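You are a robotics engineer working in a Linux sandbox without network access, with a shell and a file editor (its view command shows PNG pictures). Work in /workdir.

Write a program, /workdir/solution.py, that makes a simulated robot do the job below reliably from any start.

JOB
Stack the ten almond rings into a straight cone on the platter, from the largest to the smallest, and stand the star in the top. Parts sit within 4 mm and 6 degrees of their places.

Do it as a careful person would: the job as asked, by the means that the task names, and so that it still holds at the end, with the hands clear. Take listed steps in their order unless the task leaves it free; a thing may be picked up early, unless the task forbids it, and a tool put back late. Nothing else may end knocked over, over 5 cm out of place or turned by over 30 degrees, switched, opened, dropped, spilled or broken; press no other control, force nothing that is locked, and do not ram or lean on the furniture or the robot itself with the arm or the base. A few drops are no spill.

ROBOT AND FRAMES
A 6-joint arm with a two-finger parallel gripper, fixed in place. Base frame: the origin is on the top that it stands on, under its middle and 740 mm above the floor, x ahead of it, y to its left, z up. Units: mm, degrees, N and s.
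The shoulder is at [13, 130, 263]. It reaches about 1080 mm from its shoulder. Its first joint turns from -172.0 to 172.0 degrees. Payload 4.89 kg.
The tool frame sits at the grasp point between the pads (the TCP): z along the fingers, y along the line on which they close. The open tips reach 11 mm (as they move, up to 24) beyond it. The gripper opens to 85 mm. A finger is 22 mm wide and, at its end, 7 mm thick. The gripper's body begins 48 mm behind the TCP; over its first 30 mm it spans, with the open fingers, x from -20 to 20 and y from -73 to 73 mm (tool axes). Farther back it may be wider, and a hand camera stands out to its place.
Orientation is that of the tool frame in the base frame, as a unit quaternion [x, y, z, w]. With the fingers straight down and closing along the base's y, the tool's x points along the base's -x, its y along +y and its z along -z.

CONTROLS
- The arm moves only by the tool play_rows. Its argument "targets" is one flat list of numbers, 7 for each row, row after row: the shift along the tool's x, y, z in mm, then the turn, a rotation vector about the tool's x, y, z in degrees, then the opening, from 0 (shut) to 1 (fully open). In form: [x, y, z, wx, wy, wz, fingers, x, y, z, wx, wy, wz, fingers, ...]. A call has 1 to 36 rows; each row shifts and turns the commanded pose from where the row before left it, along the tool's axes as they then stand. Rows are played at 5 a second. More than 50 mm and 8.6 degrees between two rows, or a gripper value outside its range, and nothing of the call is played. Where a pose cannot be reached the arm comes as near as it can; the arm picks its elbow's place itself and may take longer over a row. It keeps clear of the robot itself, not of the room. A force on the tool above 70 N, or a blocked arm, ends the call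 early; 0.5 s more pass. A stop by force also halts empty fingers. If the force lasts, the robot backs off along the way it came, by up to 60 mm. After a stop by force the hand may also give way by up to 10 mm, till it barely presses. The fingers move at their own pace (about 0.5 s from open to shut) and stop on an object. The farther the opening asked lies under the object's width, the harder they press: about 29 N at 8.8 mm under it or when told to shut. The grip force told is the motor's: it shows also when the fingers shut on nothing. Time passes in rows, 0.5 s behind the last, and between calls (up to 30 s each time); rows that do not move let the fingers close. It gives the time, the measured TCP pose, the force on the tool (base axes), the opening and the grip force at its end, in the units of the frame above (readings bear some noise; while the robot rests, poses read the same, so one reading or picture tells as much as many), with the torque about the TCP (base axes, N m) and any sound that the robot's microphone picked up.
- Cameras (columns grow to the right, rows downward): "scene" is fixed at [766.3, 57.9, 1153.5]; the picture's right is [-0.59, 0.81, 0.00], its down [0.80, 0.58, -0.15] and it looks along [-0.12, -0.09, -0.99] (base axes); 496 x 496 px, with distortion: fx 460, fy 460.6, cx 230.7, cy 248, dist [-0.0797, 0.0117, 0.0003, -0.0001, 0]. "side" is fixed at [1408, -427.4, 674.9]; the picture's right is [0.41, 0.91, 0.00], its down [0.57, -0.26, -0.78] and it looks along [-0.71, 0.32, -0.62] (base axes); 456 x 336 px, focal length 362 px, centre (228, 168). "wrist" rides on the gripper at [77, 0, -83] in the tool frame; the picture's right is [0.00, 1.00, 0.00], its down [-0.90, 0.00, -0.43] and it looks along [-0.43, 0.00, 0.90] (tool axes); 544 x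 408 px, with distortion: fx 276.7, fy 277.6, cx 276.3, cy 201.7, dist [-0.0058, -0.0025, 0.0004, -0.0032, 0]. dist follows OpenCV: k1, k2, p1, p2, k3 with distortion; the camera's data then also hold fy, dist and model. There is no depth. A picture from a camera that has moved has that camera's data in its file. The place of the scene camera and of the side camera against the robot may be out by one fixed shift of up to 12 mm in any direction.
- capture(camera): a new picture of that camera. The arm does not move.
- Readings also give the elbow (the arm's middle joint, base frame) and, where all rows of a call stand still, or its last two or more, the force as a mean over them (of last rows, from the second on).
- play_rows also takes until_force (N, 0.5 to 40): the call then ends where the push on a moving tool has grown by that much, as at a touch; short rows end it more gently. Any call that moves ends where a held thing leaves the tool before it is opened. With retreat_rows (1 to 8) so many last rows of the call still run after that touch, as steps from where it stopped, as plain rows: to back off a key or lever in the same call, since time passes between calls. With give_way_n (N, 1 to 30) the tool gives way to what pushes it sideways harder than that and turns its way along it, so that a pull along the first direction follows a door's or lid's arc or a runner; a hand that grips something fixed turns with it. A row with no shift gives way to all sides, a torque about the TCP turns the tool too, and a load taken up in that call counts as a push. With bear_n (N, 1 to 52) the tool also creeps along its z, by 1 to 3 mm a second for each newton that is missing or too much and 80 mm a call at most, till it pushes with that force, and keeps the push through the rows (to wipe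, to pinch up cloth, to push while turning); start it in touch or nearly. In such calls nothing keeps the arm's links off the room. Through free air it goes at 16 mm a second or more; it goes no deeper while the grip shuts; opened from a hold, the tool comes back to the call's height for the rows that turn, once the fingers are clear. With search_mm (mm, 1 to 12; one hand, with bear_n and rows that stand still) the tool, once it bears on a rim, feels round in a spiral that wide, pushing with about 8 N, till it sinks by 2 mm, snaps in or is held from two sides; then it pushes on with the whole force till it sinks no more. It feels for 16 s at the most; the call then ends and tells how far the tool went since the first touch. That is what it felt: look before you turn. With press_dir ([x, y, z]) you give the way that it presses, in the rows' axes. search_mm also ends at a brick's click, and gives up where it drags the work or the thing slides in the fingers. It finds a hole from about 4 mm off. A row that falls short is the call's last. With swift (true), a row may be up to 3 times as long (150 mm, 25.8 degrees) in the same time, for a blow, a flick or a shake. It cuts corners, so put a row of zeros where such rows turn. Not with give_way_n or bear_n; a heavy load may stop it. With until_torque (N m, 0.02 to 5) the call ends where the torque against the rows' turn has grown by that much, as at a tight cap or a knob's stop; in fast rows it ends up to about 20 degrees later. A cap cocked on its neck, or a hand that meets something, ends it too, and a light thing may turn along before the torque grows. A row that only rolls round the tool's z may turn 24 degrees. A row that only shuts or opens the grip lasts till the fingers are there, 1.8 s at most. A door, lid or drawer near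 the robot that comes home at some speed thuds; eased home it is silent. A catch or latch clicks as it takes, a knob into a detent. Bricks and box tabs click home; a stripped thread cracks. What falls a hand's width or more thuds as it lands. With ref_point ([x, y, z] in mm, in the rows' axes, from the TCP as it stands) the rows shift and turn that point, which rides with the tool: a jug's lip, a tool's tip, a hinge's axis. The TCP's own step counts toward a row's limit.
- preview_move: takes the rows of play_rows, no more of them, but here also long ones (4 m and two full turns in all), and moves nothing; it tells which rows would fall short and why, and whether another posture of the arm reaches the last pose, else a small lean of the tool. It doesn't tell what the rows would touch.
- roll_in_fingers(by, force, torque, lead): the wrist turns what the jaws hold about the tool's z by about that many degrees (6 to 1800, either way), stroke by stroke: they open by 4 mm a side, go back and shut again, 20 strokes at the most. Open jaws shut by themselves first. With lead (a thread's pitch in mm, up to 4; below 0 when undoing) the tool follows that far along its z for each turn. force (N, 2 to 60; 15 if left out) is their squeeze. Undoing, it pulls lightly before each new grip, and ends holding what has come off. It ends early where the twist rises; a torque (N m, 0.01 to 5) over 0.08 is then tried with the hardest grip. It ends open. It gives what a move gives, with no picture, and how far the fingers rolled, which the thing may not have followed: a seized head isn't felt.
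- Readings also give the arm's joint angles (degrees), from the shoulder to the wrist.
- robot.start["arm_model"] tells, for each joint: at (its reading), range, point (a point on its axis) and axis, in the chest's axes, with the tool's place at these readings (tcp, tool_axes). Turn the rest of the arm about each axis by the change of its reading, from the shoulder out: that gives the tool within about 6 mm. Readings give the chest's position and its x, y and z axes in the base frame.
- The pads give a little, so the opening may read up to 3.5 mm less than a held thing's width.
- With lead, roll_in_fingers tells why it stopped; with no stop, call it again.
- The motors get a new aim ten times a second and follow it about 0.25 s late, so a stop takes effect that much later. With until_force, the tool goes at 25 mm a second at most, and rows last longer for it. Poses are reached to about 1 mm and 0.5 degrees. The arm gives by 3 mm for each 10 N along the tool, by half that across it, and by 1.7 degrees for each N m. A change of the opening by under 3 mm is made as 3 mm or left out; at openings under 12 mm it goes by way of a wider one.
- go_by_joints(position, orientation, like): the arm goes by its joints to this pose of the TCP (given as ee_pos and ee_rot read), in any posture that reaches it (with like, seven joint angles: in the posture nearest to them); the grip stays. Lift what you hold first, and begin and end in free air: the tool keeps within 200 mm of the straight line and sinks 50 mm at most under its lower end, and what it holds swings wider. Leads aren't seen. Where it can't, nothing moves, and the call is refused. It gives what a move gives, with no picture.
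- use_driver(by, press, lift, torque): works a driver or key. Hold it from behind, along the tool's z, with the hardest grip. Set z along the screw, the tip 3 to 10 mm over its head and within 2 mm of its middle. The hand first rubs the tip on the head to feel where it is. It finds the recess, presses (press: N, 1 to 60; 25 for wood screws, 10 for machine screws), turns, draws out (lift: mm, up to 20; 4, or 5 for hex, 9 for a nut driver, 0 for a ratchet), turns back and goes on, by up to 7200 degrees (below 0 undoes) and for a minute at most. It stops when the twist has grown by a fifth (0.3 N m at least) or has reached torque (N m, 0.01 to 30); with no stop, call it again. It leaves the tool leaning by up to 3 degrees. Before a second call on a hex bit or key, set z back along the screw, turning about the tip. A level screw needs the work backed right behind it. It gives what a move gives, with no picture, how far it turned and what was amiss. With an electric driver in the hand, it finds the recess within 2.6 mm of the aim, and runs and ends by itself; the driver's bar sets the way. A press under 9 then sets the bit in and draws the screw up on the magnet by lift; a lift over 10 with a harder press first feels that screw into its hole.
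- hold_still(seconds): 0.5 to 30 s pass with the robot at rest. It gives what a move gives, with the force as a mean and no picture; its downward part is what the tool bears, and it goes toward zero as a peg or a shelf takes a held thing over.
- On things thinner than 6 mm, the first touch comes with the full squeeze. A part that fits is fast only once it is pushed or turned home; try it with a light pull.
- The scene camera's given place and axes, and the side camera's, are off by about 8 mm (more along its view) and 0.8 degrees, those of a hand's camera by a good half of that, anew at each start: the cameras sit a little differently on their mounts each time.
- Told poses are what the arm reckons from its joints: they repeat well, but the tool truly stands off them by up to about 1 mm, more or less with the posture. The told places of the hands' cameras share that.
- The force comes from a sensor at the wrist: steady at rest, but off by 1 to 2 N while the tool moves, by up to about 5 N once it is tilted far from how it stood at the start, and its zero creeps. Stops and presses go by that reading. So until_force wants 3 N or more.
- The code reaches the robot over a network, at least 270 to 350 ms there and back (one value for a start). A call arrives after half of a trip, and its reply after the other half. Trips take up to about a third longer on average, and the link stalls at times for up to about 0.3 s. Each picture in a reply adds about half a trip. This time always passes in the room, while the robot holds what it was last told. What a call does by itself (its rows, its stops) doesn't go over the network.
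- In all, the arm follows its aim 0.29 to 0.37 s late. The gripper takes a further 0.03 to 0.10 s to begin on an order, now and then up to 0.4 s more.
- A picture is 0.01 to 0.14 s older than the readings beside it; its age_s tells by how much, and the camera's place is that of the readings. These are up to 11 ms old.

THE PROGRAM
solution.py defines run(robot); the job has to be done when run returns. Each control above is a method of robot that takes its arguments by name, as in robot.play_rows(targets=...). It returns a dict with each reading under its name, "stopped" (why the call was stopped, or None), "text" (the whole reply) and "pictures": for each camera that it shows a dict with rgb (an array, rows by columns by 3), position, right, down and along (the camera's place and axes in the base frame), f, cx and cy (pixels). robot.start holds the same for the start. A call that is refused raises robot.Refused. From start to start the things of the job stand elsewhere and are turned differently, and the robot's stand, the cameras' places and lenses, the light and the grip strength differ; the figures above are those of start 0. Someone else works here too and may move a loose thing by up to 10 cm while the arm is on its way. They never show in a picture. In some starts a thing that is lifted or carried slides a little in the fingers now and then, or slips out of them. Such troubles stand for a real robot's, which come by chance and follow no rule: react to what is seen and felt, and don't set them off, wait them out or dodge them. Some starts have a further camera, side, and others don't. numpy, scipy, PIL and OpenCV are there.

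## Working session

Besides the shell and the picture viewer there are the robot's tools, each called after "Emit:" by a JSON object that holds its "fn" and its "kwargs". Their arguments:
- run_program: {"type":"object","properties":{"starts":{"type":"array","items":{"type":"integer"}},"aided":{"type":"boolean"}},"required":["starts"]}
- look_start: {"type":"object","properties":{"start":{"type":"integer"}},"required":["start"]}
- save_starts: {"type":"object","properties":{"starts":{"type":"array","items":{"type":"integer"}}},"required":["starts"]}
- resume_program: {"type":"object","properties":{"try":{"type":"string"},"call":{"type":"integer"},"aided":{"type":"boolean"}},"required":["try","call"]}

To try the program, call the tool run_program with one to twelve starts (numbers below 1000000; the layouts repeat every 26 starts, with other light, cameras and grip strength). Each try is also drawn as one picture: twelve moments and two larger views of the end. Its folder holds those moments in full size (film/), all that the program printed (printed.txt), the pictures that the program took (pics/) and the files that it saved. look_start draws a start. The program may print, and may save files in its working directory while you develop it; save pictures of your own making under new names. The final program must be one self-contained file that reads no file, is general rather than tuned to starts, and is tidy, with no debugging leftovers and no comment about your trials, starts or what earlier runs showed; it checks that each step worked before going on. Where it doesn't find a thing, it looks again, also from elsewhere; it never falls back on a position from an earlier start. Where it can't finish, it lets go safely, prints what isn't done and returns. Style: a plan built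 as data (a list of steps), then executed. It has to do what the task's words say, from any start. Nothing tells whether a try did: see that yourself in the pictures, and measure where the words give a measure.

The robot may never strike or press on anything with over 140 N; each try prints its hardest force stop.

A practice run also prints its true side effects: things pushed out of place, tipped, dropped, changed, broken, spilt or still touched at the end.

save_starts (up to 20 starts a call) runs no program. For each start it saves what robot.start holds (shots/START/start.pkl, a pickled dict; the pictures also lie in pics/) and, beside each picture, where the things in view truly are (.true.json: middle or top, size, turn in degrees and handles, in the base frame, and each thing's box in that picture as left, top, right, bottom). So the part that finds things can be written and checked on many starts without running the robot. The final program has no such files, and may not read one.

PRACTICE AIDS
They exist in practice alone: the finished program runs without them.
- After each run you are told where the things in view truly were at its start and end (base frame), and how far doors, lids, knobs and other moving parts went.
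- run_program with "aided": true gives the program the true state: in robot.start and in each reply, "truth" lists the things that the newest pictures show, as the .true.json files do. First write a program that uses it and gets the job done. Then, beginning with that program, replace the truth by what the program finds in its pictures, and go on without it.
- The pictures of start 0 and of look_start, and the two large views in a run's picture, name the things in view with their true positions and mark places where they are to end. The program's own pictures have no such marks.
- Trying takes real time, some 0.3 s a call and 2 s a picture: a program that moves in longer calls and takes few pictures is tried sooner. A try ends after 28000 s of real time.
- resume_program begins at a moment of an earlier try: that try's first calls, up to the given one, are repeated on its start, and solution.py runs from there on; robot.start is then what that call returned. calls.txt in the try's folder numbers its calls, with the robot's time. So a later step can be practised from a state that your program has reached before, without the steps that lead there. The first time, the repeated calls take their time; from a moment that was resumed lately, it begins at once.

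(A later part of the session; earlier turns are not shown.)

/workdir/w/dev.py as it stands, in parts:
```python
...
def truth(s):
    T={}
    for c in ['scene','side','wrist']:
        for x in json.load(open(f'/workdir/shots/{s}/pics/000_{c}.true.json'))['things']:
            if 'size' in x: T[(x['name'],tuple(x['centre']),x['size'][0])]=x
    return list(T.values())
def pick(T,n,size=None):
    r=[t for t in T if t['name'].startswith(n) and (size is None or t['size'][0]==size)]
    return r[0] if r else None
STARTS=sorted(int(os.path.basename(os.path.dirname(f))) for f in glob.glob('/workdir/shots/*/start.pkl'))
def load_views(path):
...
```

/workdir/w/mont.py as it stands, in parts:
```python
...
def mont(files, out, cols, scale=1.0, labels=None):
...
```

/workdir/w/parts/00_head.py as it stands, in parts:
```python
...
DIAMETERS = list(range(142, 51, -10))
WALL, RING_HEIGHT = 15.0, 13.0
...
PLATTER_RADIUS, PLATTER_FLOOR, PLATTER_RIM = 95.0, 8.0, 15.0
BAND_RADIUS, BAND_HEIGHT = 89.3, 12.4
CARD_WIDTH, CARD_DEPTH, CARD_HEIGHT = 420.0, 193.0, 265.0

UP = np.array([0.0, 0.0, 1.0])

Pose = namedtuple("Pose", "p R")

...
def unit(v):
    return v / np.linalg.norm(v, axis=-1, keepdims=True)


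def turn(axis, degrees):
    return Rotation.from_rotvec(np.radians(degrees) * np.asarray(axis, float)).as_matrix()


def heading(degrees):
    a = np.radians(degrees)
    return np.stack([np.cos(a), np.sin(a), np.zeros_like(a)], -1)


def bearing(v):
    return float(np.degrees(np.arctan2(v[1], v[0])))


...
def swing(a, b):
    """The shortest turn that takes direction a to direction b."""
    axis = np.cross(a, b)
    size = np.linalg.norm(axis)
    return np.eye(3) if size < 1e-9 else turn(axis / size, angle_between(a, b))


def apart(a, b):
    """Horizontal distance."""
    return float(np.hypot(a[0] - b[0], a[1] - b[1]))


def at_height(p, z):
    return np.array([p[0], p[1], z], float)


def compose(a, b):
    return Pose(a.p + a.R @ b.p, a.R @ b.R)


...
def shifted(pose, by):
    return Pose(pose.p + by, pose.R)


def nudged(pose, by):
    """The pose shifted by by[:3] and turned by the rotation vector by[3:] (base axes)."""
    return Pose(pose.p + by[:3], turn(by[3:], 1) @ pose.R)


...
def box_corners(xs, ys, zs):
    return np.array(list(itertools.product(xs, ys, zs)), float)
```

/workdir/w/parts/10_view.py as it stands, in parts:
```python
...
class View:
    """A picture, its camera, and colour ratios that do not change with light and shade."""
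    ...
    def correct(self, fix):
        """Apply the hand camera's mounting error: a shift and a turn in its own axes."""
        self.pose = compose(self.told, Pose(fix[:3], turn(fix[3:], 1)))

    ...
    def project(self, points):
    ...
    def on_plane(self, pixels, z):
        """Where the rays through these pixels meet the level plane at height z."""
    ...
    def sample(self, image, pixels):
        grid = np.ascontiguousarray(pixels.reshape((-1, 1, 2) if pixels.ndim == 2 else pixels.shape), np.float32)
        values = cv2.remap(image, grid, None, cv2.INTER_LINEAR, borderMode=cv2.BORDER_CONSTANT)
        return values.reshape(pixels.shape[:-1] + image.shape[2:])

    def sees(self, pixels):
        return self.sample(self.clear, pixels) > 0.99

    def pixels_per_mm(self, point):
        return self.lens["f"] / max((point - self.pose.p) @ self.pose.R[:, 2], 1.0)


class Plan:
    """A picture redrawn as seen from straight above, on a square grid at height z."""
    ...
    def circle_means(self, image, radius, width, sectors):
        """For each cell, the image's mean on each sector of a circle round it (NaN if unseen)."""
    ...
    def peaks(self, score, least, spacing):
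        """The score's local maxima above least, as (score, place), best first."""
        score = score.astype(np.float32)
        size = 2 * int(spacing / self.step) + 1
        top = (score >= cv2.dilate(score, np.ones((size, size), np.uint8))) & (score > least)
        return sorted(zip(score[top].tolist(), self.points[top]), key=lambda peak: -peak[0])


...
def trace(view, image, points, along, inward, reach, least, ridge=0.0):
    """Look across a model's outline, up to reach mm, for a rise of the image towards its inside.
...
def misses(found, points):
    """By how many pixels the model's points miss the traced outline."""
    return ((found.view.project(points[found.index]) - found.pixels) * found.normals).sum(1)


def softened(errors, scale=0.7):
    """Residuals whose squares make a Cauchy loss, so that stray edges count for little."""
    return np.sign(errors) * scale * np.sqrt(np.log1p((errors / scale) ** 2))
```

View /workdir/w/m1.png

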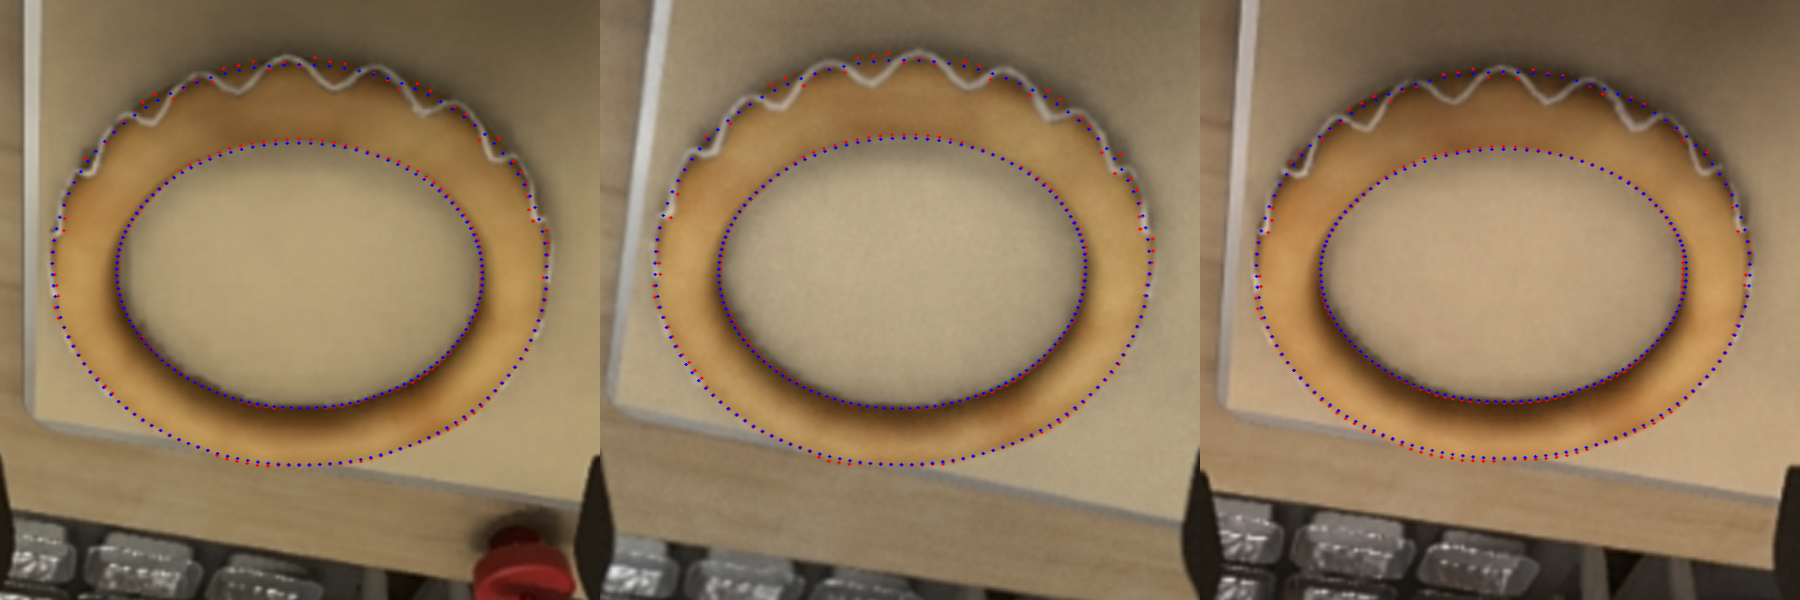

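```bash
cd /workdir; cat > w/t2.py <<'E'
exec(open('/workdir/w/dev.py').read())
th=np.arange(0,360,3.); A=heading(th); Tn=heading(th+90)
def outline(c,Rm,k,eye):
    M=c+Rm*A; d=eye-M; nr=d[:,2]; nz=-(d*A).sum(1); h=np.hypot(nr,nz); nr,nz=nr/h,nz/h
    N=nr[:,None]*A+nz[:,None]*UP
    ho=k[0]+k[1]*nz+k[2]*nz**2; hi=k[3]-k[4]*nz+k[5]*nz**2
    return np.vstack([M+ho[:,None]*N,M-hi[:,None]*N]),np.vstack([-N,N])
for s in (0,2,7):
  L,V,x0=load_views(f'/workdir/runs/007_start{s}/log.pkl')
  for D in (122,82):
    c=pick(L['things'],'alm',D)['centre']; vs=V['ring122']+V['platter'][5:7]
    x=np.array([c[0],c[1],7.5,0,0,7.5,0,0]); O=lambda x,v:outline(np.array([x[0],x[1],10.5+x0[8]-12.4]),D/2-7.5,x[2:],v.pose.p)
    for reach in (4,3,2,2):
        tr=[]
        for v in vs:
            P,N=O(x,v); tr.append(trace(v,v.warm,P,np.vstack([Tn,Tn]),N,reach,0.15))
        x=least_squares(lambda x:np.concatenate([softened(misses(t,O(x,t.view)[0])) for t in tr]),x).x
    e=np.concatenate([misses(t,O(x,t.view)[0]) for t in tr]); idx=np.concatenate([t.index for t in tr])
    print(s,D,x,c,'outer',np.percentile(e[idx<120],[10,50,90]),'inner',np.percentile(e[idx>=120],[10,50,90]))
E
python3 w/t2.py
cat > w/t3.py <<'E'
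exec(open('/workdir/w/dev.py').read())
from scipy.optimize import minimize
def model(k):
    rp,hp,rc,hc,R,r,zc,t=k
    a=heading(np.arange(0,360,10.))
    peg=np.vstack([a*rp,a*rp+UP*hp]); col=np.vstack([a*rc+UP*hp,a*rc+UP*(hp+hc)])
    an=np.radians(np.arange(10)*36.); rad=np.where(np.arange(10)%2,r,R); o=np.stack([rad*np.sin(an),0*an,zc+rad*np.cos(an)],1)
    parts=[]
    for i in range(0,10,2):
        q=np.array([o[i],o[i+1],[0,0,zc],o[i-1]]); parts.append(np.vstack([q+[0,t/2,0],q-[0,t/2,0]]))
    return [peg,col],parts
def render(v,pose,k,box,S=4):
    red,gold=model(k); x0,y0,n=box; I=np.zeros((n*S,n*S,3),np.uint8)
    items=[(p,(255,0,0)) for p in red]+[(p,(0,255,0)) for p in gold]
    above=(pose.R.T@(v.pose.p-pose.p))[2]>k[1]+k[3]
    for p,c in (items if above else items[::-1]):
        px=((v.project(pose.p+p@pose.R.T)-[x0,y0]+0.5)*S-0.5)*16
        cv2.fillConvexPoly(I,cv2.convexHull(np.round(px).astype(np.int32)),c,cv2.LINE_8,4)
    return cv2.GaussianBlur(cv2.resize(I,(n,n),interpolation=cv2.INTER_AREA).astype(np.float32)/255,(0,0),0.9)
ims=[]
for s in (0,2,7):
  L,V,x0=load_views(f'/workdir/runs/007_start{s}/log.pkl'); st=pick(L['things'],'star'); c=np.array(st['centre'])
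  if s==2: R=turn(UP,st['yaw'])@turn([1,0,0],-107)
  else: R=turn(UP,st['yaw'])
  P0=Pose(c-33*R[:,2],R); obs=[]
  for v in V['star']:
    u=v.project(c).astype(int); box=(u[0]-70,u[1]-70,140); sl=np.s_[box[1]:box[1]+140,box[0]:box[0]+140]
    yel=v.warm-v.red
    red=np.clip((v.red[sl]-0.5)/0.3,0,1)*np.clip((0.6-yel[sl])/0.2,0,1); gold=np.clip((yel[sl]-0.65)/0.3,0,1)
    obs.append((v,box,np.dstack([red,gold])))
  x=np.array([0,0,0,0,0,0,9.5,13,17,11,22,9.5,44,6.])
  def res(x,b): 
    P=compose(Pose(c,np.eye(3)),compose(Pose(x[:3],turn(x[3:6],1)),Pose(P0.p-c,P0.R)))
    return np.concatenate([cv2.GaussianBlur(render(v,P,x[6:],box)[...,:2]-o,(0,0),b).ravel() for v,box,o in obs])
  for b in (5,3,1,1,.5,.5,.5,.5):
    for it in range(2):
        e=res(x,b); J=np.stack([(res(x+h,b)-res(x-h,b)) for h in np.eye(14)*0.5],1); 
        if b>1: J[:,6:]=0
        x=x-np.linalg.solve(J.T@J+1e-3*np.eye(14),J.T@e)
  P=compose(Pose(c,np.eye(3)),compose(Pose(x[:3],turn(x[3:6],1)),Pose(P0.p-c,P0.R)))
  print(s,x,P.p,P.R[:,2],np.degrees(np.arccos(P.R[2,2])))
  if s!=7:
   for v,box,o in obs:
    I=np.ascontiguousarray(v.lens['rgb'][box[1]:box[1]+140,box[0]:box[0]+140,::-1]); d=render(v,P,x[6:],box)[...,:2]-o
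    D=np.dstack([d[...,1],d[...,1]*0+(d[...,0]+d[...,1])/2,d[...,0]])*127+128
    ims.append(np.vstack([I,D.astype(np.uint8)]))
mont(ims,'/workdir/w/m1.png',6,1.7)
E
python3 w/t3.py
```

```text
0 122 [477.24  94.87   6.85  -1.2    2.77   8.03  -1.52  -0.11] [477.0, 95.0, 10.0] outer [-1.1  -0.01  0.98] inner [-0.55  0.01  0.6 ]
0 82 [367.16 174.13   6.96  -1.19   2.5    8.14  -0.9    0.28] [366.0, 174.0, 10.0] outer [-1.12 -0.04  0.97] inner [-0.54  0.    0.5 ]
2 122 [478.31 216.86   6.75  -0.65   1.64   7.94  -1.46   0.29] [479.0, 217.0, 10.0] outer [-1.06 -0.02  0.96] inner [-0.65  0.04  0.61]
2 82 [375.92 305.86   6.77  -0.98   2.82   8.07  -0.64   0.14] [376.0, 306.0, 10.0] outer [-1.14  0.03  1.07] inner [-0.67 -0.    0.84]
7 122 [457.33 196.6    6.99  -2.12   2.74   7.87  -2.14   0.24] [458.0, 196.0, 10.0] outer [-0.96 -0.01  0.9 ] inner [-0.53  0.02  0.52]
7 82 [350.14 280.09   6.93  -1.69   2.75   8.12  -1.18   0.21] [351.0, 280.0, 10.0] outer [-1.13  0.05  0.94] inner [-0.64  0.    0.56]
0 [ 0.03  0.25  4.47 -0.21  0.51  0.32 10.88  8.85 15.77  7.85 20.45  9.13 38.91  5.36] [469.74 237.13   4.47] [0.01 0.   1.  ] 0.5459111237284215Traceback (most recent call last):
  File "/workdir/w/t3.py", line 37, in <module>
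    e=res(x,b); J=np.stack([(res(x+h,b)-res(x-h,b)) for h in np.eye(14)*0.5],1);
  File "/workdir/w/t3.py", line 34, in res
    return np.concatenate([cv2.GaussianBlur(render(v,P,x[6:],box)[...,:2]-o,(0,0),b).ravel() for v,box,o in obs])
                                            ~~~~~~~~~~~~~~~~~~~~~~~~~~~~~^~
ValueError: operands could not be broadcast together with shapes (140,140,2) (104,140,2) 
```

View /workdir/w/m1.png

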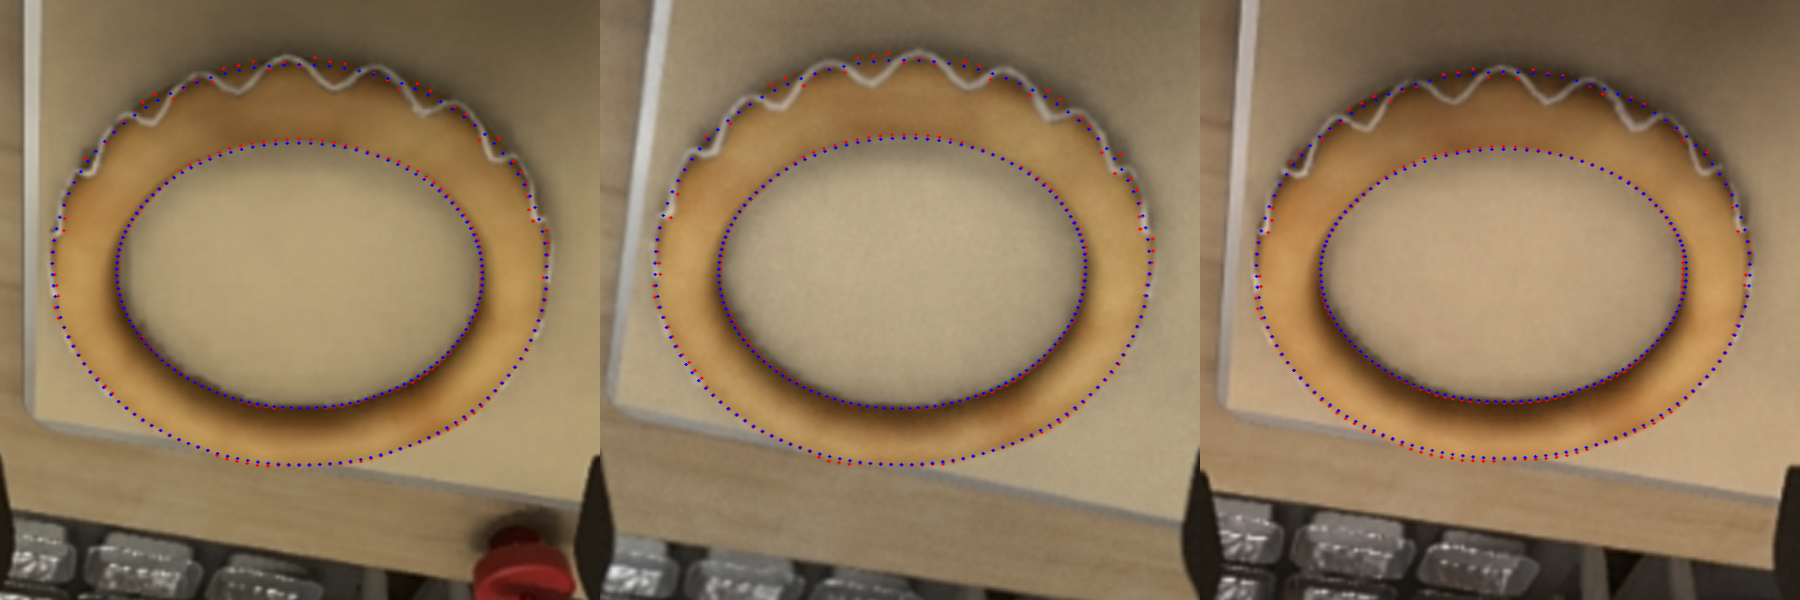

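```bash
cd /workdir; python3 - <<'E'
s=open('w/t3.py').read()
s=s.replace("    yel=v.warm","    if v.warm[sl].shape!=(140,140): continue\n    yel=v.warm")
s=s.replace("        if b>1: J[:,6:]=0\n","        if b>1: J[:,6:]=0\n        if s!=2: J[:,6:8]=0\n")
open('w/t3.py','w').write(s)
E
python3 w/t3.py
```

```text
0 [ 0.06  0.25  1.72 -0.14  0.36  0.48  9.5  13.   16.03  5.9  20.47  9.16 41.63  5.35] [469.85 237.17   1.72] [0.01 0.   1.  ] 0.38775938159705803
2 [ -0.33   1.81  -4.72 -32.43  37.74  14.98  -0.16  16.54   8.27   0.91  18.95   0.42  35.26   6.37] [259.78 472.07  18.84] [ 0.63 -0.71 -0.32] 108.6601301395377
7 [-1.26 -0.97  0.55 -0.25  0.22 -0.54  9.5  13.   16.22  5.82 20.43  9.16 41.69  4.43] [294.61 374.89   0.55] [0. 0. 1.] 0.3293284946698088
```

View /workdir/w/m1.png

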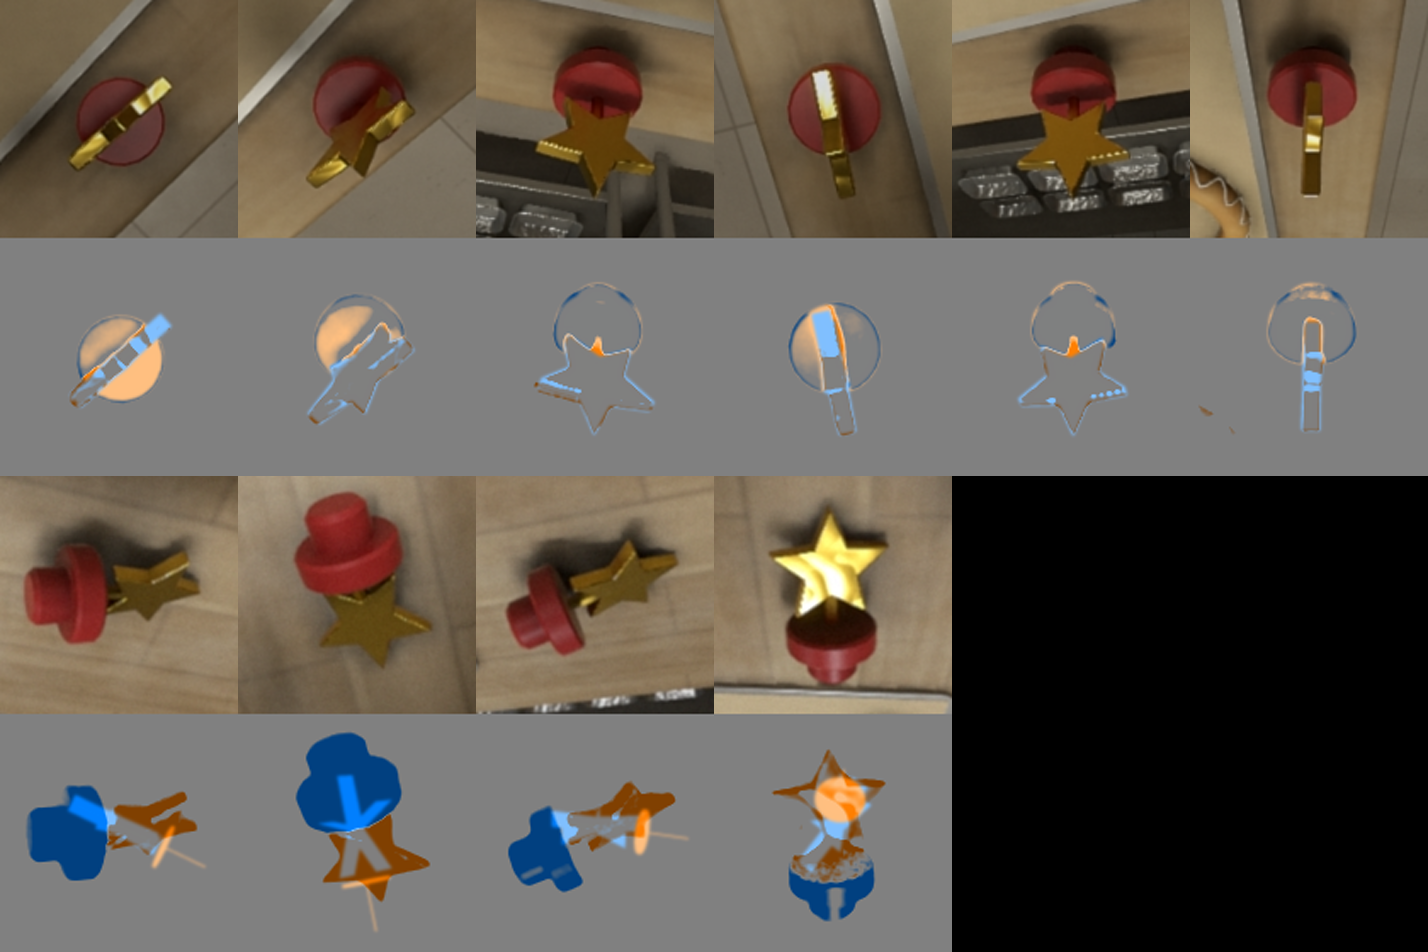

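```bash
cd /workdir; python3 - <<'E'
s=open('w/t3.py').read()
s=s.replace("turn([1,0,0],-107)","turn([1,0,0],107)").replace("for s in (0,2,7)","for s in (2,0)")
s=s.replace("red=np.clip((v.red[sl]-0.5)/0.3,0,1)*np.clip((0.6-yel[sl])/0.2,0,1); gold=np.clip((yel[sl]-0.65)/0.3,0,1)","red=np.clip((v.red[sl]-yel[sl]-0.1)/0.4,0,1); gold=np.maximum(np.clip((yel[sl]-0.5)/0.3,0,1),v.rgb[sl][...,1]>235)")
open('w/t3.py','w').write(s)
E
python3 w/t3.py
```

```text
2 [ -1.36  -0.37  -1.56 -11.24   6.49  -1.6    9.    11.77  16.17   7.48  20.27   9.36  42.82   6.24] [301.74 425.03  23.01] [-0.67  0.65 -0.35] 110.52363432849448
0 [ 0.15  0.22  2.07  0.03 -0.05  0.22  9.5  13.   16.42  5.54 20.9   9.34 41.59  5.84] [470.18 237.24   2.07] [-0. -0.  1.] 0.0539110775278681
```

View /workdir/w/m1.png

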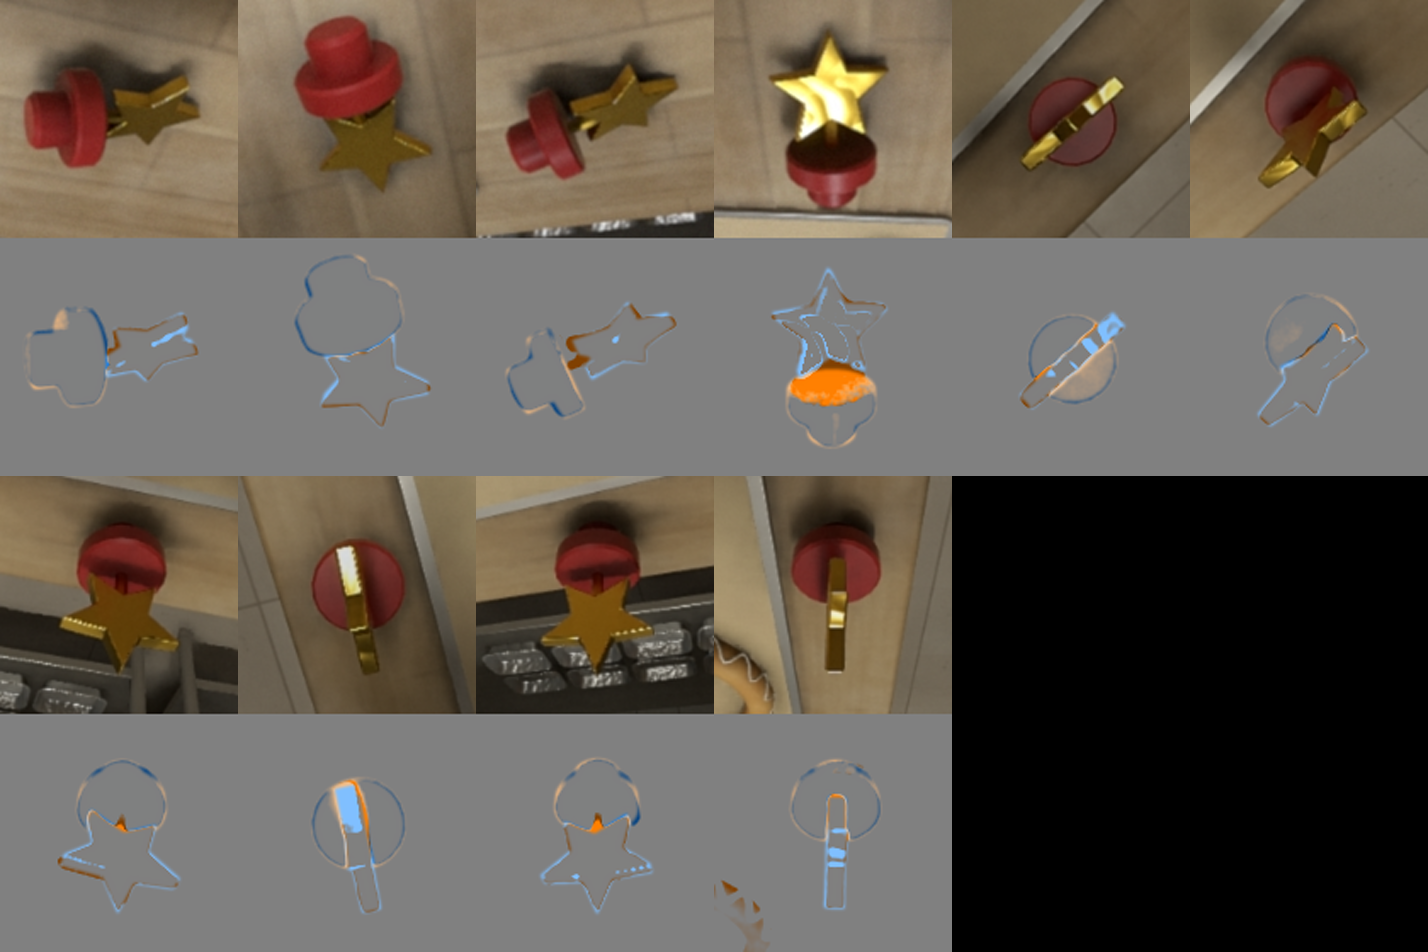

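```bash
cd /workdir; python3 - <<'E'
s=open('w/parts/00_head.py').read()
s=s.replace('''CARD_WIDTH, CARD_DEPTH, CARD_HEIGHT = 420.0, 193.0, 265.0
''','''CARD_WIDTH, CARD_DEPTH, CARD_HEIGHT = 420.0, 193.0, 265.0
CARD_FRONT, CARD_BACK = -90.0, 90.0
PEG_RADIUS, PEG_LENGTH, COLLAR_RADIUS, COLLAR_TOP = 9.5, 12.0, 17.0, 20.0
STAR_MIDDLE, STAR_RADIUS, STAR_NOTCH, STAR_THICKNESS = 44.0, 22.0, 9.5, 6.0
''')
open('w/parts/00_head.py','w').write(s)
E
cat > w/parts/20_find.py <<'E'

# ---------------------------------------------------------------- finding the parts

Fit = namedtuple("Fit", "pose support seen")

ROUND = heading(np.arange(0, 360, 4.0))
ROUND_ALONG = np.cross(UP, ROUND)


def fit_outline(views, outline, guess, slack, reaches):
    """Move a pose till a model's outline lies on the edges in the views.

    outline(view, pose) gives groups of (image, points, along, inward, least, ridge) in the
    model's axes.  slack tells how far the pose may be off the guess, in each of the six ways.
    The support is the share of the visible outline that lies on an edge in the end.
    """
    slack = np.asarray(slack, float)
    free = slack > 0
    change = np.zeros(6)

    def pose_at(values):
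        change[free] = values
        return nudged(guess, change)

    def errors(pose):
        return np.concatenate([misses(found, pose.p + points @ pose.R.T) for found, points in traces] + [[]])

    values, pose, traces = change[free], guess, []
    for reach in reaches:
        traces = [(trace(view, image, pose.p + points @ pose.R.T, along @ pose.R.T, inward @ pose.R.T,
                         reach, least, ridge), points)
                  for view in views for image, points, along, inward, least, ridge in outline(view, pose)
                  if len(points)]
        if sum(len(found.index) for found, _ in traces) < 12:
            return Fit(guess, 0.0, 0.0)
        scale = max(0.7, 0.25 * reach)
        values = least_squares(lambda v: np.concatenate([softened(errors(pose_at(v)), scale), v / slack[free]]),
                               values, max_nfev=12).x
        pose = pose_at(values)
    tried = sum(found.tried for found, _ in traces)
    return Fit(pose, float((abs(errors(pose)) < 1.3).sum() / tried), tried / sum(len(points) for _, points in traces))


def sector_score(contrast, enough, least_seen):
    """Mean of the sectors' contrasts, each capped at enough, as a share of that."""
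    seen = np.isfinite(contrast)
    total = np.clip(np.nan_to_num(contrast), -enough, enough).sum(0) / enough
    return total / np.maximum(seen.sum(0), least_seen * len(contrast))


def band_outline(view, _pose=None):
    return [(view.red, BAND_RADIUS * ROUND + BAND_HEIGHT * UP, ROUND_ALONG, -ROUND, 0.04, 5.0)]


def find_platter(view, middle, reach):
    """The platter's pose by its red band with white inside it, or None."""
    plan = Plan(view, middle, reach + PLATTER_RADIUS + 20, BAND_HEIGHT, 3.0)
    band, inside, outside = (plan.circle_means(view.red, BAND_RADIUS + k, 6, 12) for k in (0, -10, 11))
    for _, place in plan.peaks(sector_score(band - np.maximum(inside, outside), 0.12, 0.6), 0.5, 40)[:3]:
        guess = Pose(at_height(place, 0), np.eye(3))
        fit = fit_outline([view], band_outline, guess, (20, 20, 0, 0, 0, 0), (8, 5, 4))
        if fit.support > 0.6:
            return fit.pose
    return None


def calibrate(views, platter):
    """The hand camera's mounting error, the platter's pose, and each view's misfit in pixels."""
    (_, band, along, inward, least, ridge), = band_outline(views[0])
    slack = np.array([8, 8, 8, 1, 1, 1, 50, 50, 1])

    def errors(values):
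        for view in views:
            view.correct(values[:6])
        return [misses(found, platter.p + values[6:] + band) for found in traces]

    values = np.zeros(9)
    for reach in (22, 14, 8, 4, 3):
        traces = [trace(view, view.red, platter.p + values[6:] + band, along, inward, reach, least, ridge)
                  for view in views]
        values = least_squares(lambda v: np.concatenate([softened(np.concatenate(errors(v)), reach / 4), v / slack]),
                               values).x
        errors(values)
    misfits = [np.median(abs(e)) if len(e) > 0.6 * max(found.tried, 30) else np.inf
               for e, found in zip(errors(values), traces)]
    return values[:6], shifted(platter, values[6:]), np.array(misfits)


def card_border():
    """Points round the instruction card's leaning face, the border's direction and the way in."""
    corners = np.array([[-0.5, CARD_FRONT, 0], [0.5, CARD_FRONT, 0], [0.5, CARD_BACK, 1], [-0.5, CARD_BACK, 1]])
    corners *= [CARD_WIDTH, 1, CARD_HEIGHT]
    sides = np.roll(corners, -1, 0) - corners
    shares = np.linspace(0.06, 0.94, 10)
    points = (corners[:, None] + shares[:, None] * sides[:, None]).reshape(-1, 3)
    return points, np.repeat(unit(sides), 10, 0), np.repeat(unit(np.roll(sides, -1, 0)), 10, 0)


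def find_card(views, platter):
    """The pose of the white card that stands near the platter and faces it, or None."""
    points, along, inward = card_border()
    paper = {view: view.light - 1.5 * view.warm for view in views}
    best = (0.0, None)
    for yaw in np.arange(0, 360, 4.0):
        axes = turn(UP, yaw)
        middles = platter.p + box_corners(np.arange(-180, 181, 12), np.arange(170, 450, 12), (0,)) @ axes.T
        total, count = 0.0, 0.0
        for view in views:
            inner, outer = (view.project(middles[:, None] + (points + k * inward)[::2] @ axes.T) for k in (8, -9))
            seen = view.sees(inner) & view.sees(outer)
            contrast = view.sample(paper[view], inner) - view.sample(paper[view], outer)
            total, count = total + (np.clip(contrast / 0.3, -1, 1) * seen).sum(1), count + seen.sum(1)
        score = total / np.maximum(count, 12 * len(views))
        if score.max() > best[0]:
            best = (score.max(), Pose(middles[score.argmax()], axes))
    if best[0] < 0.4:
        return None
    return fit_outline(views, lambda view, _: [(paper[view], points, along, inward, 0.1, 0)],
                       best[1], (20, 20, 0, 0, 0, 5), (16, 10, 6)).pose


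def ring_outline(diameter, hole_only=False):
    """A ring's outer and inner silhouette, which depend on where it is seen from."""
    tube = (diameter - WALL) / 2 * ROUND - 1.3 * UP

    def outline(view, pose):
        sight = pose.R.T @ (view.pose.p - pose.p) - tube
        out = unit(sight[:, 2:] * ROUND - (sight * ROUND).sum(1)[:, None] * UP) * np.sign(sight[:, 2:])
        hole = (view.warm, tube - 8.0 * out, ROUND_ALONG, out, 0.13, 0)
        rim = (view.warm, tube + (6.9 + 2.6 * out[:, 2:] ** 2) * out, ROUND_ALONG, -out, 0.13, 0)
        return [hole] if hole_only else [hole, rim]
    return outline


def ring_candidates(view, middle, reach, diameters, z, least=0.45):
    """Places where a ring's colour forms a circle, as (score, diameter, place), best first."""
    plan = Plan(view, middle, reach + max(diameters) / 2 + 20, z, 2.5)
    sizes = {diameter + k for diameter in diameters for k in (-30, 0, 30)}
    means = {size: plan.circle_means(view.warm, (size - WALL) / 2, 6, 8) for size in sizes}
    found = []
    for diameter in diameters:
        contrast = means[diameter] - np.maximum(means[diameter - 30], means[diameter + 30])
        found += [(score, diameter, place) for score, place in plan.peaks(sector_score(contrast, 0.4, 0.7), least, 15)
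                  if apart(place, middle) < reach]
    return sorted(found, key=lambda candidate: -candidate[0])


def topper_parts():
    """The topper as convex parts (corner lists) with their colours; its z runs from peg to star."""
    circle = heading(np.arange(0, 360, 10.0))
    parts = [("red", np.vstack([circle * radius + low * UP, circle * radius + high * UP]))
             for radius, low, high in ((PEG_RADIUS, 0, PEG_LENGTH), (COLLAR_RADIUS, PEG_LENGTH, COLLAR_TOP))]
    rim = heading(90 + 36.0 * np.arange(10))[:, [0, 2, 1]] * np.tile([STAR_RADIUS, STAR_NOTCH], 5)[:, None]
    half = np.array([0, STAR_THICKNESS / 2, 0])
    for k in range(0, 10, 2):
        kite = np.array([rim[k - 1], rim[k], rim[k + 1], -0.2 * rim[k]]) + STAR_MIDDLE * UP
        parts.append(("gold", np.vstack([kite + half, kite - half])))
    return parts


def topper_outline(view, pose):
    """The topper's silhouette: the edges of each part's hull that no other part covers."""
    parts = topper_parts()
    pixels = [view.project(pose.p + corners @ pose.R.T).astype(np.float32) for _, corners in parts]
    hulls = [cv2.convexHull(flat, returnPoints=False).ravel() for flat in pixels]
    groups = {"red": [], "gold": []}
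    for k, (colour, corners) in enumerate(parts):
        for a, b in zip(corners[hulls[k]], corners[np.roll(hulls[k], -1)]):
            count = max(1, int(np.linalg.norm(b - a) / 2))
            groups[colour] += [(k, *(a + (b - a) * (i + 0.5) / count), *unit(b - a), *unit(corners.mean(0) - (a + b) / 2))
                               for i in range(count)]
    outline = []
    for colour, image, least in (("red", view.red, 0.15), ("gold", view.warm - view.red, 0.2)):
        rows = np.array(groups[colour])
        flat = view.project(pose.p + rows[:, 1:4] @ pose.R.T)
        open_air = np.ones(len(rows), bool)
        for k, hull in enumerate(hulls):
            corners = pixels[k][hull]
            edges = unit(np.roll(corners, -1, 0) - corners + 1e-6)
            offsets = flat[:, None] - corners
            depth = (edges[:, 0] * offsets[..., 1] - edges[:, 1] * offsets[..., 0]).min(1)
            open_air &= (rows[:, 0] == k) | (depth < -1.0)
        rows = rows[open_air]
        outline.append((image, rows[:, 1:4], rows[:, 4:7], rows[:, 7:], least, 0))
    return outline


def topper_blobs(view):
    """The pixel middles (red, gold or None) of solid red patches, the largest first."""
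    usable = (view.clear > 0) & (view.rgb[..., 0] > 35)
    yellow = view.warm - view.red
    red = usable & (view.red - yellow > 0.33) & (view.red > np.median(view.red) + 0.22)
    gold = usable & (yellow > np.median(yellow) + 0.55)
    count, labels, stats, middles = cv2.connectedComponentsWithStats(red.astype(np.uint8))
    blobs = []
    for k in range(1, count):
        scale = view.pixels_per_mm(view.on_plane(middles[k], PEG_LENGTH)[0])
        width, area = stats[k, 2:4].max() / scale, stats[k, 4] / scale ** 2
        if not (100 < area < 4000 and width < 85 and area > 0.15 * width ** 2):
            continue
        rows, columns = np.nonzero(gold)
        near = np.hypot(columns - middles[k][0], rows - middles[k][1]) < 60 * scale
        star = np.array([columns[near].mean(), rows[near].mean()]) if near.sum() > 25 * scale ** 2 else None
        blobs.append((area, middles[k], star))
    return [blob[1:] for blob in sorted(blobs, key=lambda blob: -blob[0])]


def crossing(views, pixels):
    """The point nearest to the rays through one pixel of each view."""
    rays = [unit(view.on_plane(pixel, 0)[0] - view.pose.p) for view, pixel in zip(views, pixels)]
    across = [np.eye(3) - np.outer(ray, ray) for ray in rays]
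    return np.linalg.solve(sum(across), sum(a @ view.pose.p for a, view in zip(across, views)))


def fit_topper(views, near):
    """The topper's pose, standing or lying, from two or more close views of it."""
    sightings = []
    for view in views:
        blobs = topper_blobs(view)
        if blobs:
            sightings.append((view, *min(blobs, key=lambda blob: np.linalg.norm(blob[0] - view.project(near)))))
    if len(sightings) < 2:
        return Fit(None, 0.0, 0.0)
    seen_by, reds, golds = zip(*sightings)
    collar = crossing(seen_by, reds)
    axes = [UP]
    if all(gold is not None for gold in golds):
        axes.append(unit(crossing(seen_by, golds) - collar))
    fits = []
    for axis, roll in itertools.product(axes, range(0, 180, 30)):
        guess = Pose(collar - (PEG_LENGTH + 2) * axis, swing(UP, axis) @ turn(UP, roll))
        fits.append(fit_outline(views, topper_outline, guess, (8, 8, 8, 25, 25, 25), (8, 5, 3)))
    best = max(fits, key=lambda fit: fit.support)
    return fit_outline(views, topper_outline, best.pose, (8, 8, 8, 25, 25, 25), (3, 2, 1.5))

E
cat > w/t4.py <<'E'
exec(open('/workdir/w/dev.py').read())
import warnings
for s in STARTS:
    d=pickle.load(open(f'/workdir/shots/{s}/start.pkl','rb')); T=truth(s); out=[str(s)]
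    pl=np.array(pick(T,'red')['centre']); t0=time.time()
    V={c:View(p) for c,p in d['pictures'].items()}
    for c in ('scene','side'):
        f=find_platter(V[c],[600,0],550); out.append(c[:2]+':'+('-' if f is None else '%.0f'%apart(f.p,pl)))
    t1=time.time()
    f=find_card([V['scene']],Pose(at_height(pl,0),np.eye(3))); L=pick(T,'lea')
    if f is None: out.append('card -')
    elif L: out.append('card %s %.0f'%(np.round(f.R.T@(f.p-at_height(L['centre'],0)))[:2],(bearing(f.R[:,0])-L['yaw']+180)%360-180))
    else: out.append('card ?%s'%np.round(f.R.T@(f.p-pl))[:2])
    t2=time.time()
    C=ring_candidates(V['scene'],pl,600,DIAMETERS,10); t3=time.time()
    r=[]
    for D in DIAMETERS:
        c=[x for x in C if x[1]==D]; t=pick(T,'alm',D)
        r.append('-' if not c else ('%.0f'%(c[0][0]*10) if t and apart(c[0][2],t['centre'])<40 else 'X%.0f'%(c[0][0]*10)))
    st=pick(T,'star')['centre']
    b=[int(apart(V['scene'].on_plane(x[0],15)[0],st)) for x in topper_blobs(V['scene'])]
    print(' '.join(out),'|',' '.join(r),'|',b,'%.1f %.1f %.1f'%(t1-t0,t2-t1,t3-t2) if s<2 else '')
E
python3 w/t4.py
```

```text
0 sc:31 si:- card ?[-96. 434.] | 8 9 8 8 8 8 8 8 8 8 | [18, 39] 1.6 0.2 3.0
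1 sc:13 si:- card [ 3. 10.] -0 | 9 8 8 8 8 8 8 8 8 X7 | [10] 1.4 0.1 3.0
2 sc:18 si:- card [171. 153.] -13 | 7 8 8 7 8 7 8 7 X6 8 | [20] 
3 sc:- si:- card [-15. -46.] -0 | 8 9 X7 8 X6 8 8 7 8 9 | [22] 
4 sc:23 si:- card [183. 189.] -5 | 8 8 8 8 8 8 8 7 8 X8 | [26] 
5 sc:9 si:- card [ -5. -15.] 0 | 8 8 8 8 8 8 8 8 7 8 | [12] 
6 sc:15 si:- card ?[-15. 272.] | 8 X7 7 7 7 8 X7 7 7 X7 | [33] 
7 sc:23 si:12 card [  4. 207.] -29 | 8 8 8 8 7 8 8 8 7 7 | [17] 
8 sc:13 si:- card [274. 217.] -82 | 8 8 8 8 X7 8 8 8 8 8 | [16] 
9 sc:13 si:- card [ 5. 10.] -1 | 7 8 8 7 8 7 8 X6 7 8 | [7] 
10 sc:8 si:- card [ 88. 225.] 4 | 8 8 7 8 7 8 8 8 8 X7 | [8] 
11 sc:17 si:- card ?[-20. 279.] | 9 X6 8 8 8 8 7 8 8 X7 | [10] 
12 sc:6 si:- card ?[102. 259.] | 7 7 8 7 7 7 7 X6 7 X7 | [16] 
13 sc:7 si:- card ?[ 65. 259.] | 8 6 8 8 8 8 7 8 8 X7 | [15] 
14 sc:14 si:- card [ -1. -15.] 2 | 8 8 8 8 8 8 8 8 8 8 | [11] 
15 sc:11 si:- card ?[-31. 189.] | 8 8 8 8 7 8 8 8 8 8 | [13] 
16 sc:19 si:- card ?[  3. 303.] | 8 X6 8 7 7 8 X6 7 7 X7 | [] 
17 sc:11 si:- card [ 46. 129.] 2 | 8 8 8 8 8 8 8 8 8 8 | [12] 
18 sc:13 si:- card ?[ 24. 386.] | 8 X6 8 8 8 7 X6 8 8 X7 | [13] 
19 sc:23 si:- card ?[ 14. 424.] | 8 7 8 8 8 8 8 8 8 7 | [19] 
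20 sc:18 si:- card ?[-29. 236.] | 8 X7 8 8 7 8 X7 7 8 X7 | [25] 
21 sc:- si:- card [ -9. -38.] 1 | 7 7 7 7 7 7 7 7 7 6 | [19] 
22 sc:16 si:- card ?[168. 190.] | 7 8 8 X7 8 X6 8 7 8 9 | [27, 7] 
23 sc:34 si:- card [183. 208.] -93 | X7 8 8 8 8 8 8 X7 X7 8 | [20] 
24 sc:13 si:- card ?[-13. 316.] | 7 X6 8 7 X6 7 7 8 7 X7 | [20] 
25 sc:13 si:- card ?[-16. 271.] | 8 9 8 8 8 8 X7 8 8 9 | [] 
26 sc:24 si:- card [-23. -10.] 4 | 8 8 8 X7 8 8 8 7 7 8 | [22, 27] 
28 sc:21 si:- card [-17.  -6.] 3 | 8 7 8 8 7 8 8 8 7 7 | [33] 
29 sc:12 si:10 card [-10. 152.] -2 | 7 8 8 7 8 7 8 X7 6 8 | [1, 18] 
30 sc:8 si:- card ?[ 22. 358.] | 8 X7 8 8 8 8 8 X7 8 X8 | [7] 
31 sc:- si:- card [  6. 132.] 29 | 8 9 9 X7 8 8 9 8 8 8 | [16] 
32 sc:21 si:- card [-15.   4.] -4 | 8 8 8 8 7 8 7 7 7 7 | [26] 
33 sc:23 si:- card [ 45. 163.] -3 | 8 8 8 8 8 8 8 8 7 8 | [22] 
34 sc:38 si:- card ?[-30. 378.] | 8 X8 X8 8 X8 8 X8 8 7 X9 | [48] 
35 sc:4 si:- card [-91. 141.] 39 | 8 8 8 8 8 8 8 7 8 8 | [4] 
36 sc:16 si:- card ?[ 72. 388.] | 8 8 8 8 8 8 8 8 7 8 | [18] 
37 sc:11 si:- card ?[-38. 252.] | 8 8 8 8 7 8 7 8 8 7 | [] 
39 sc:26 si:- card ?[ 49. 269.] | 8 8 8 8 8 8 8 8 8 8 | [19] 
```

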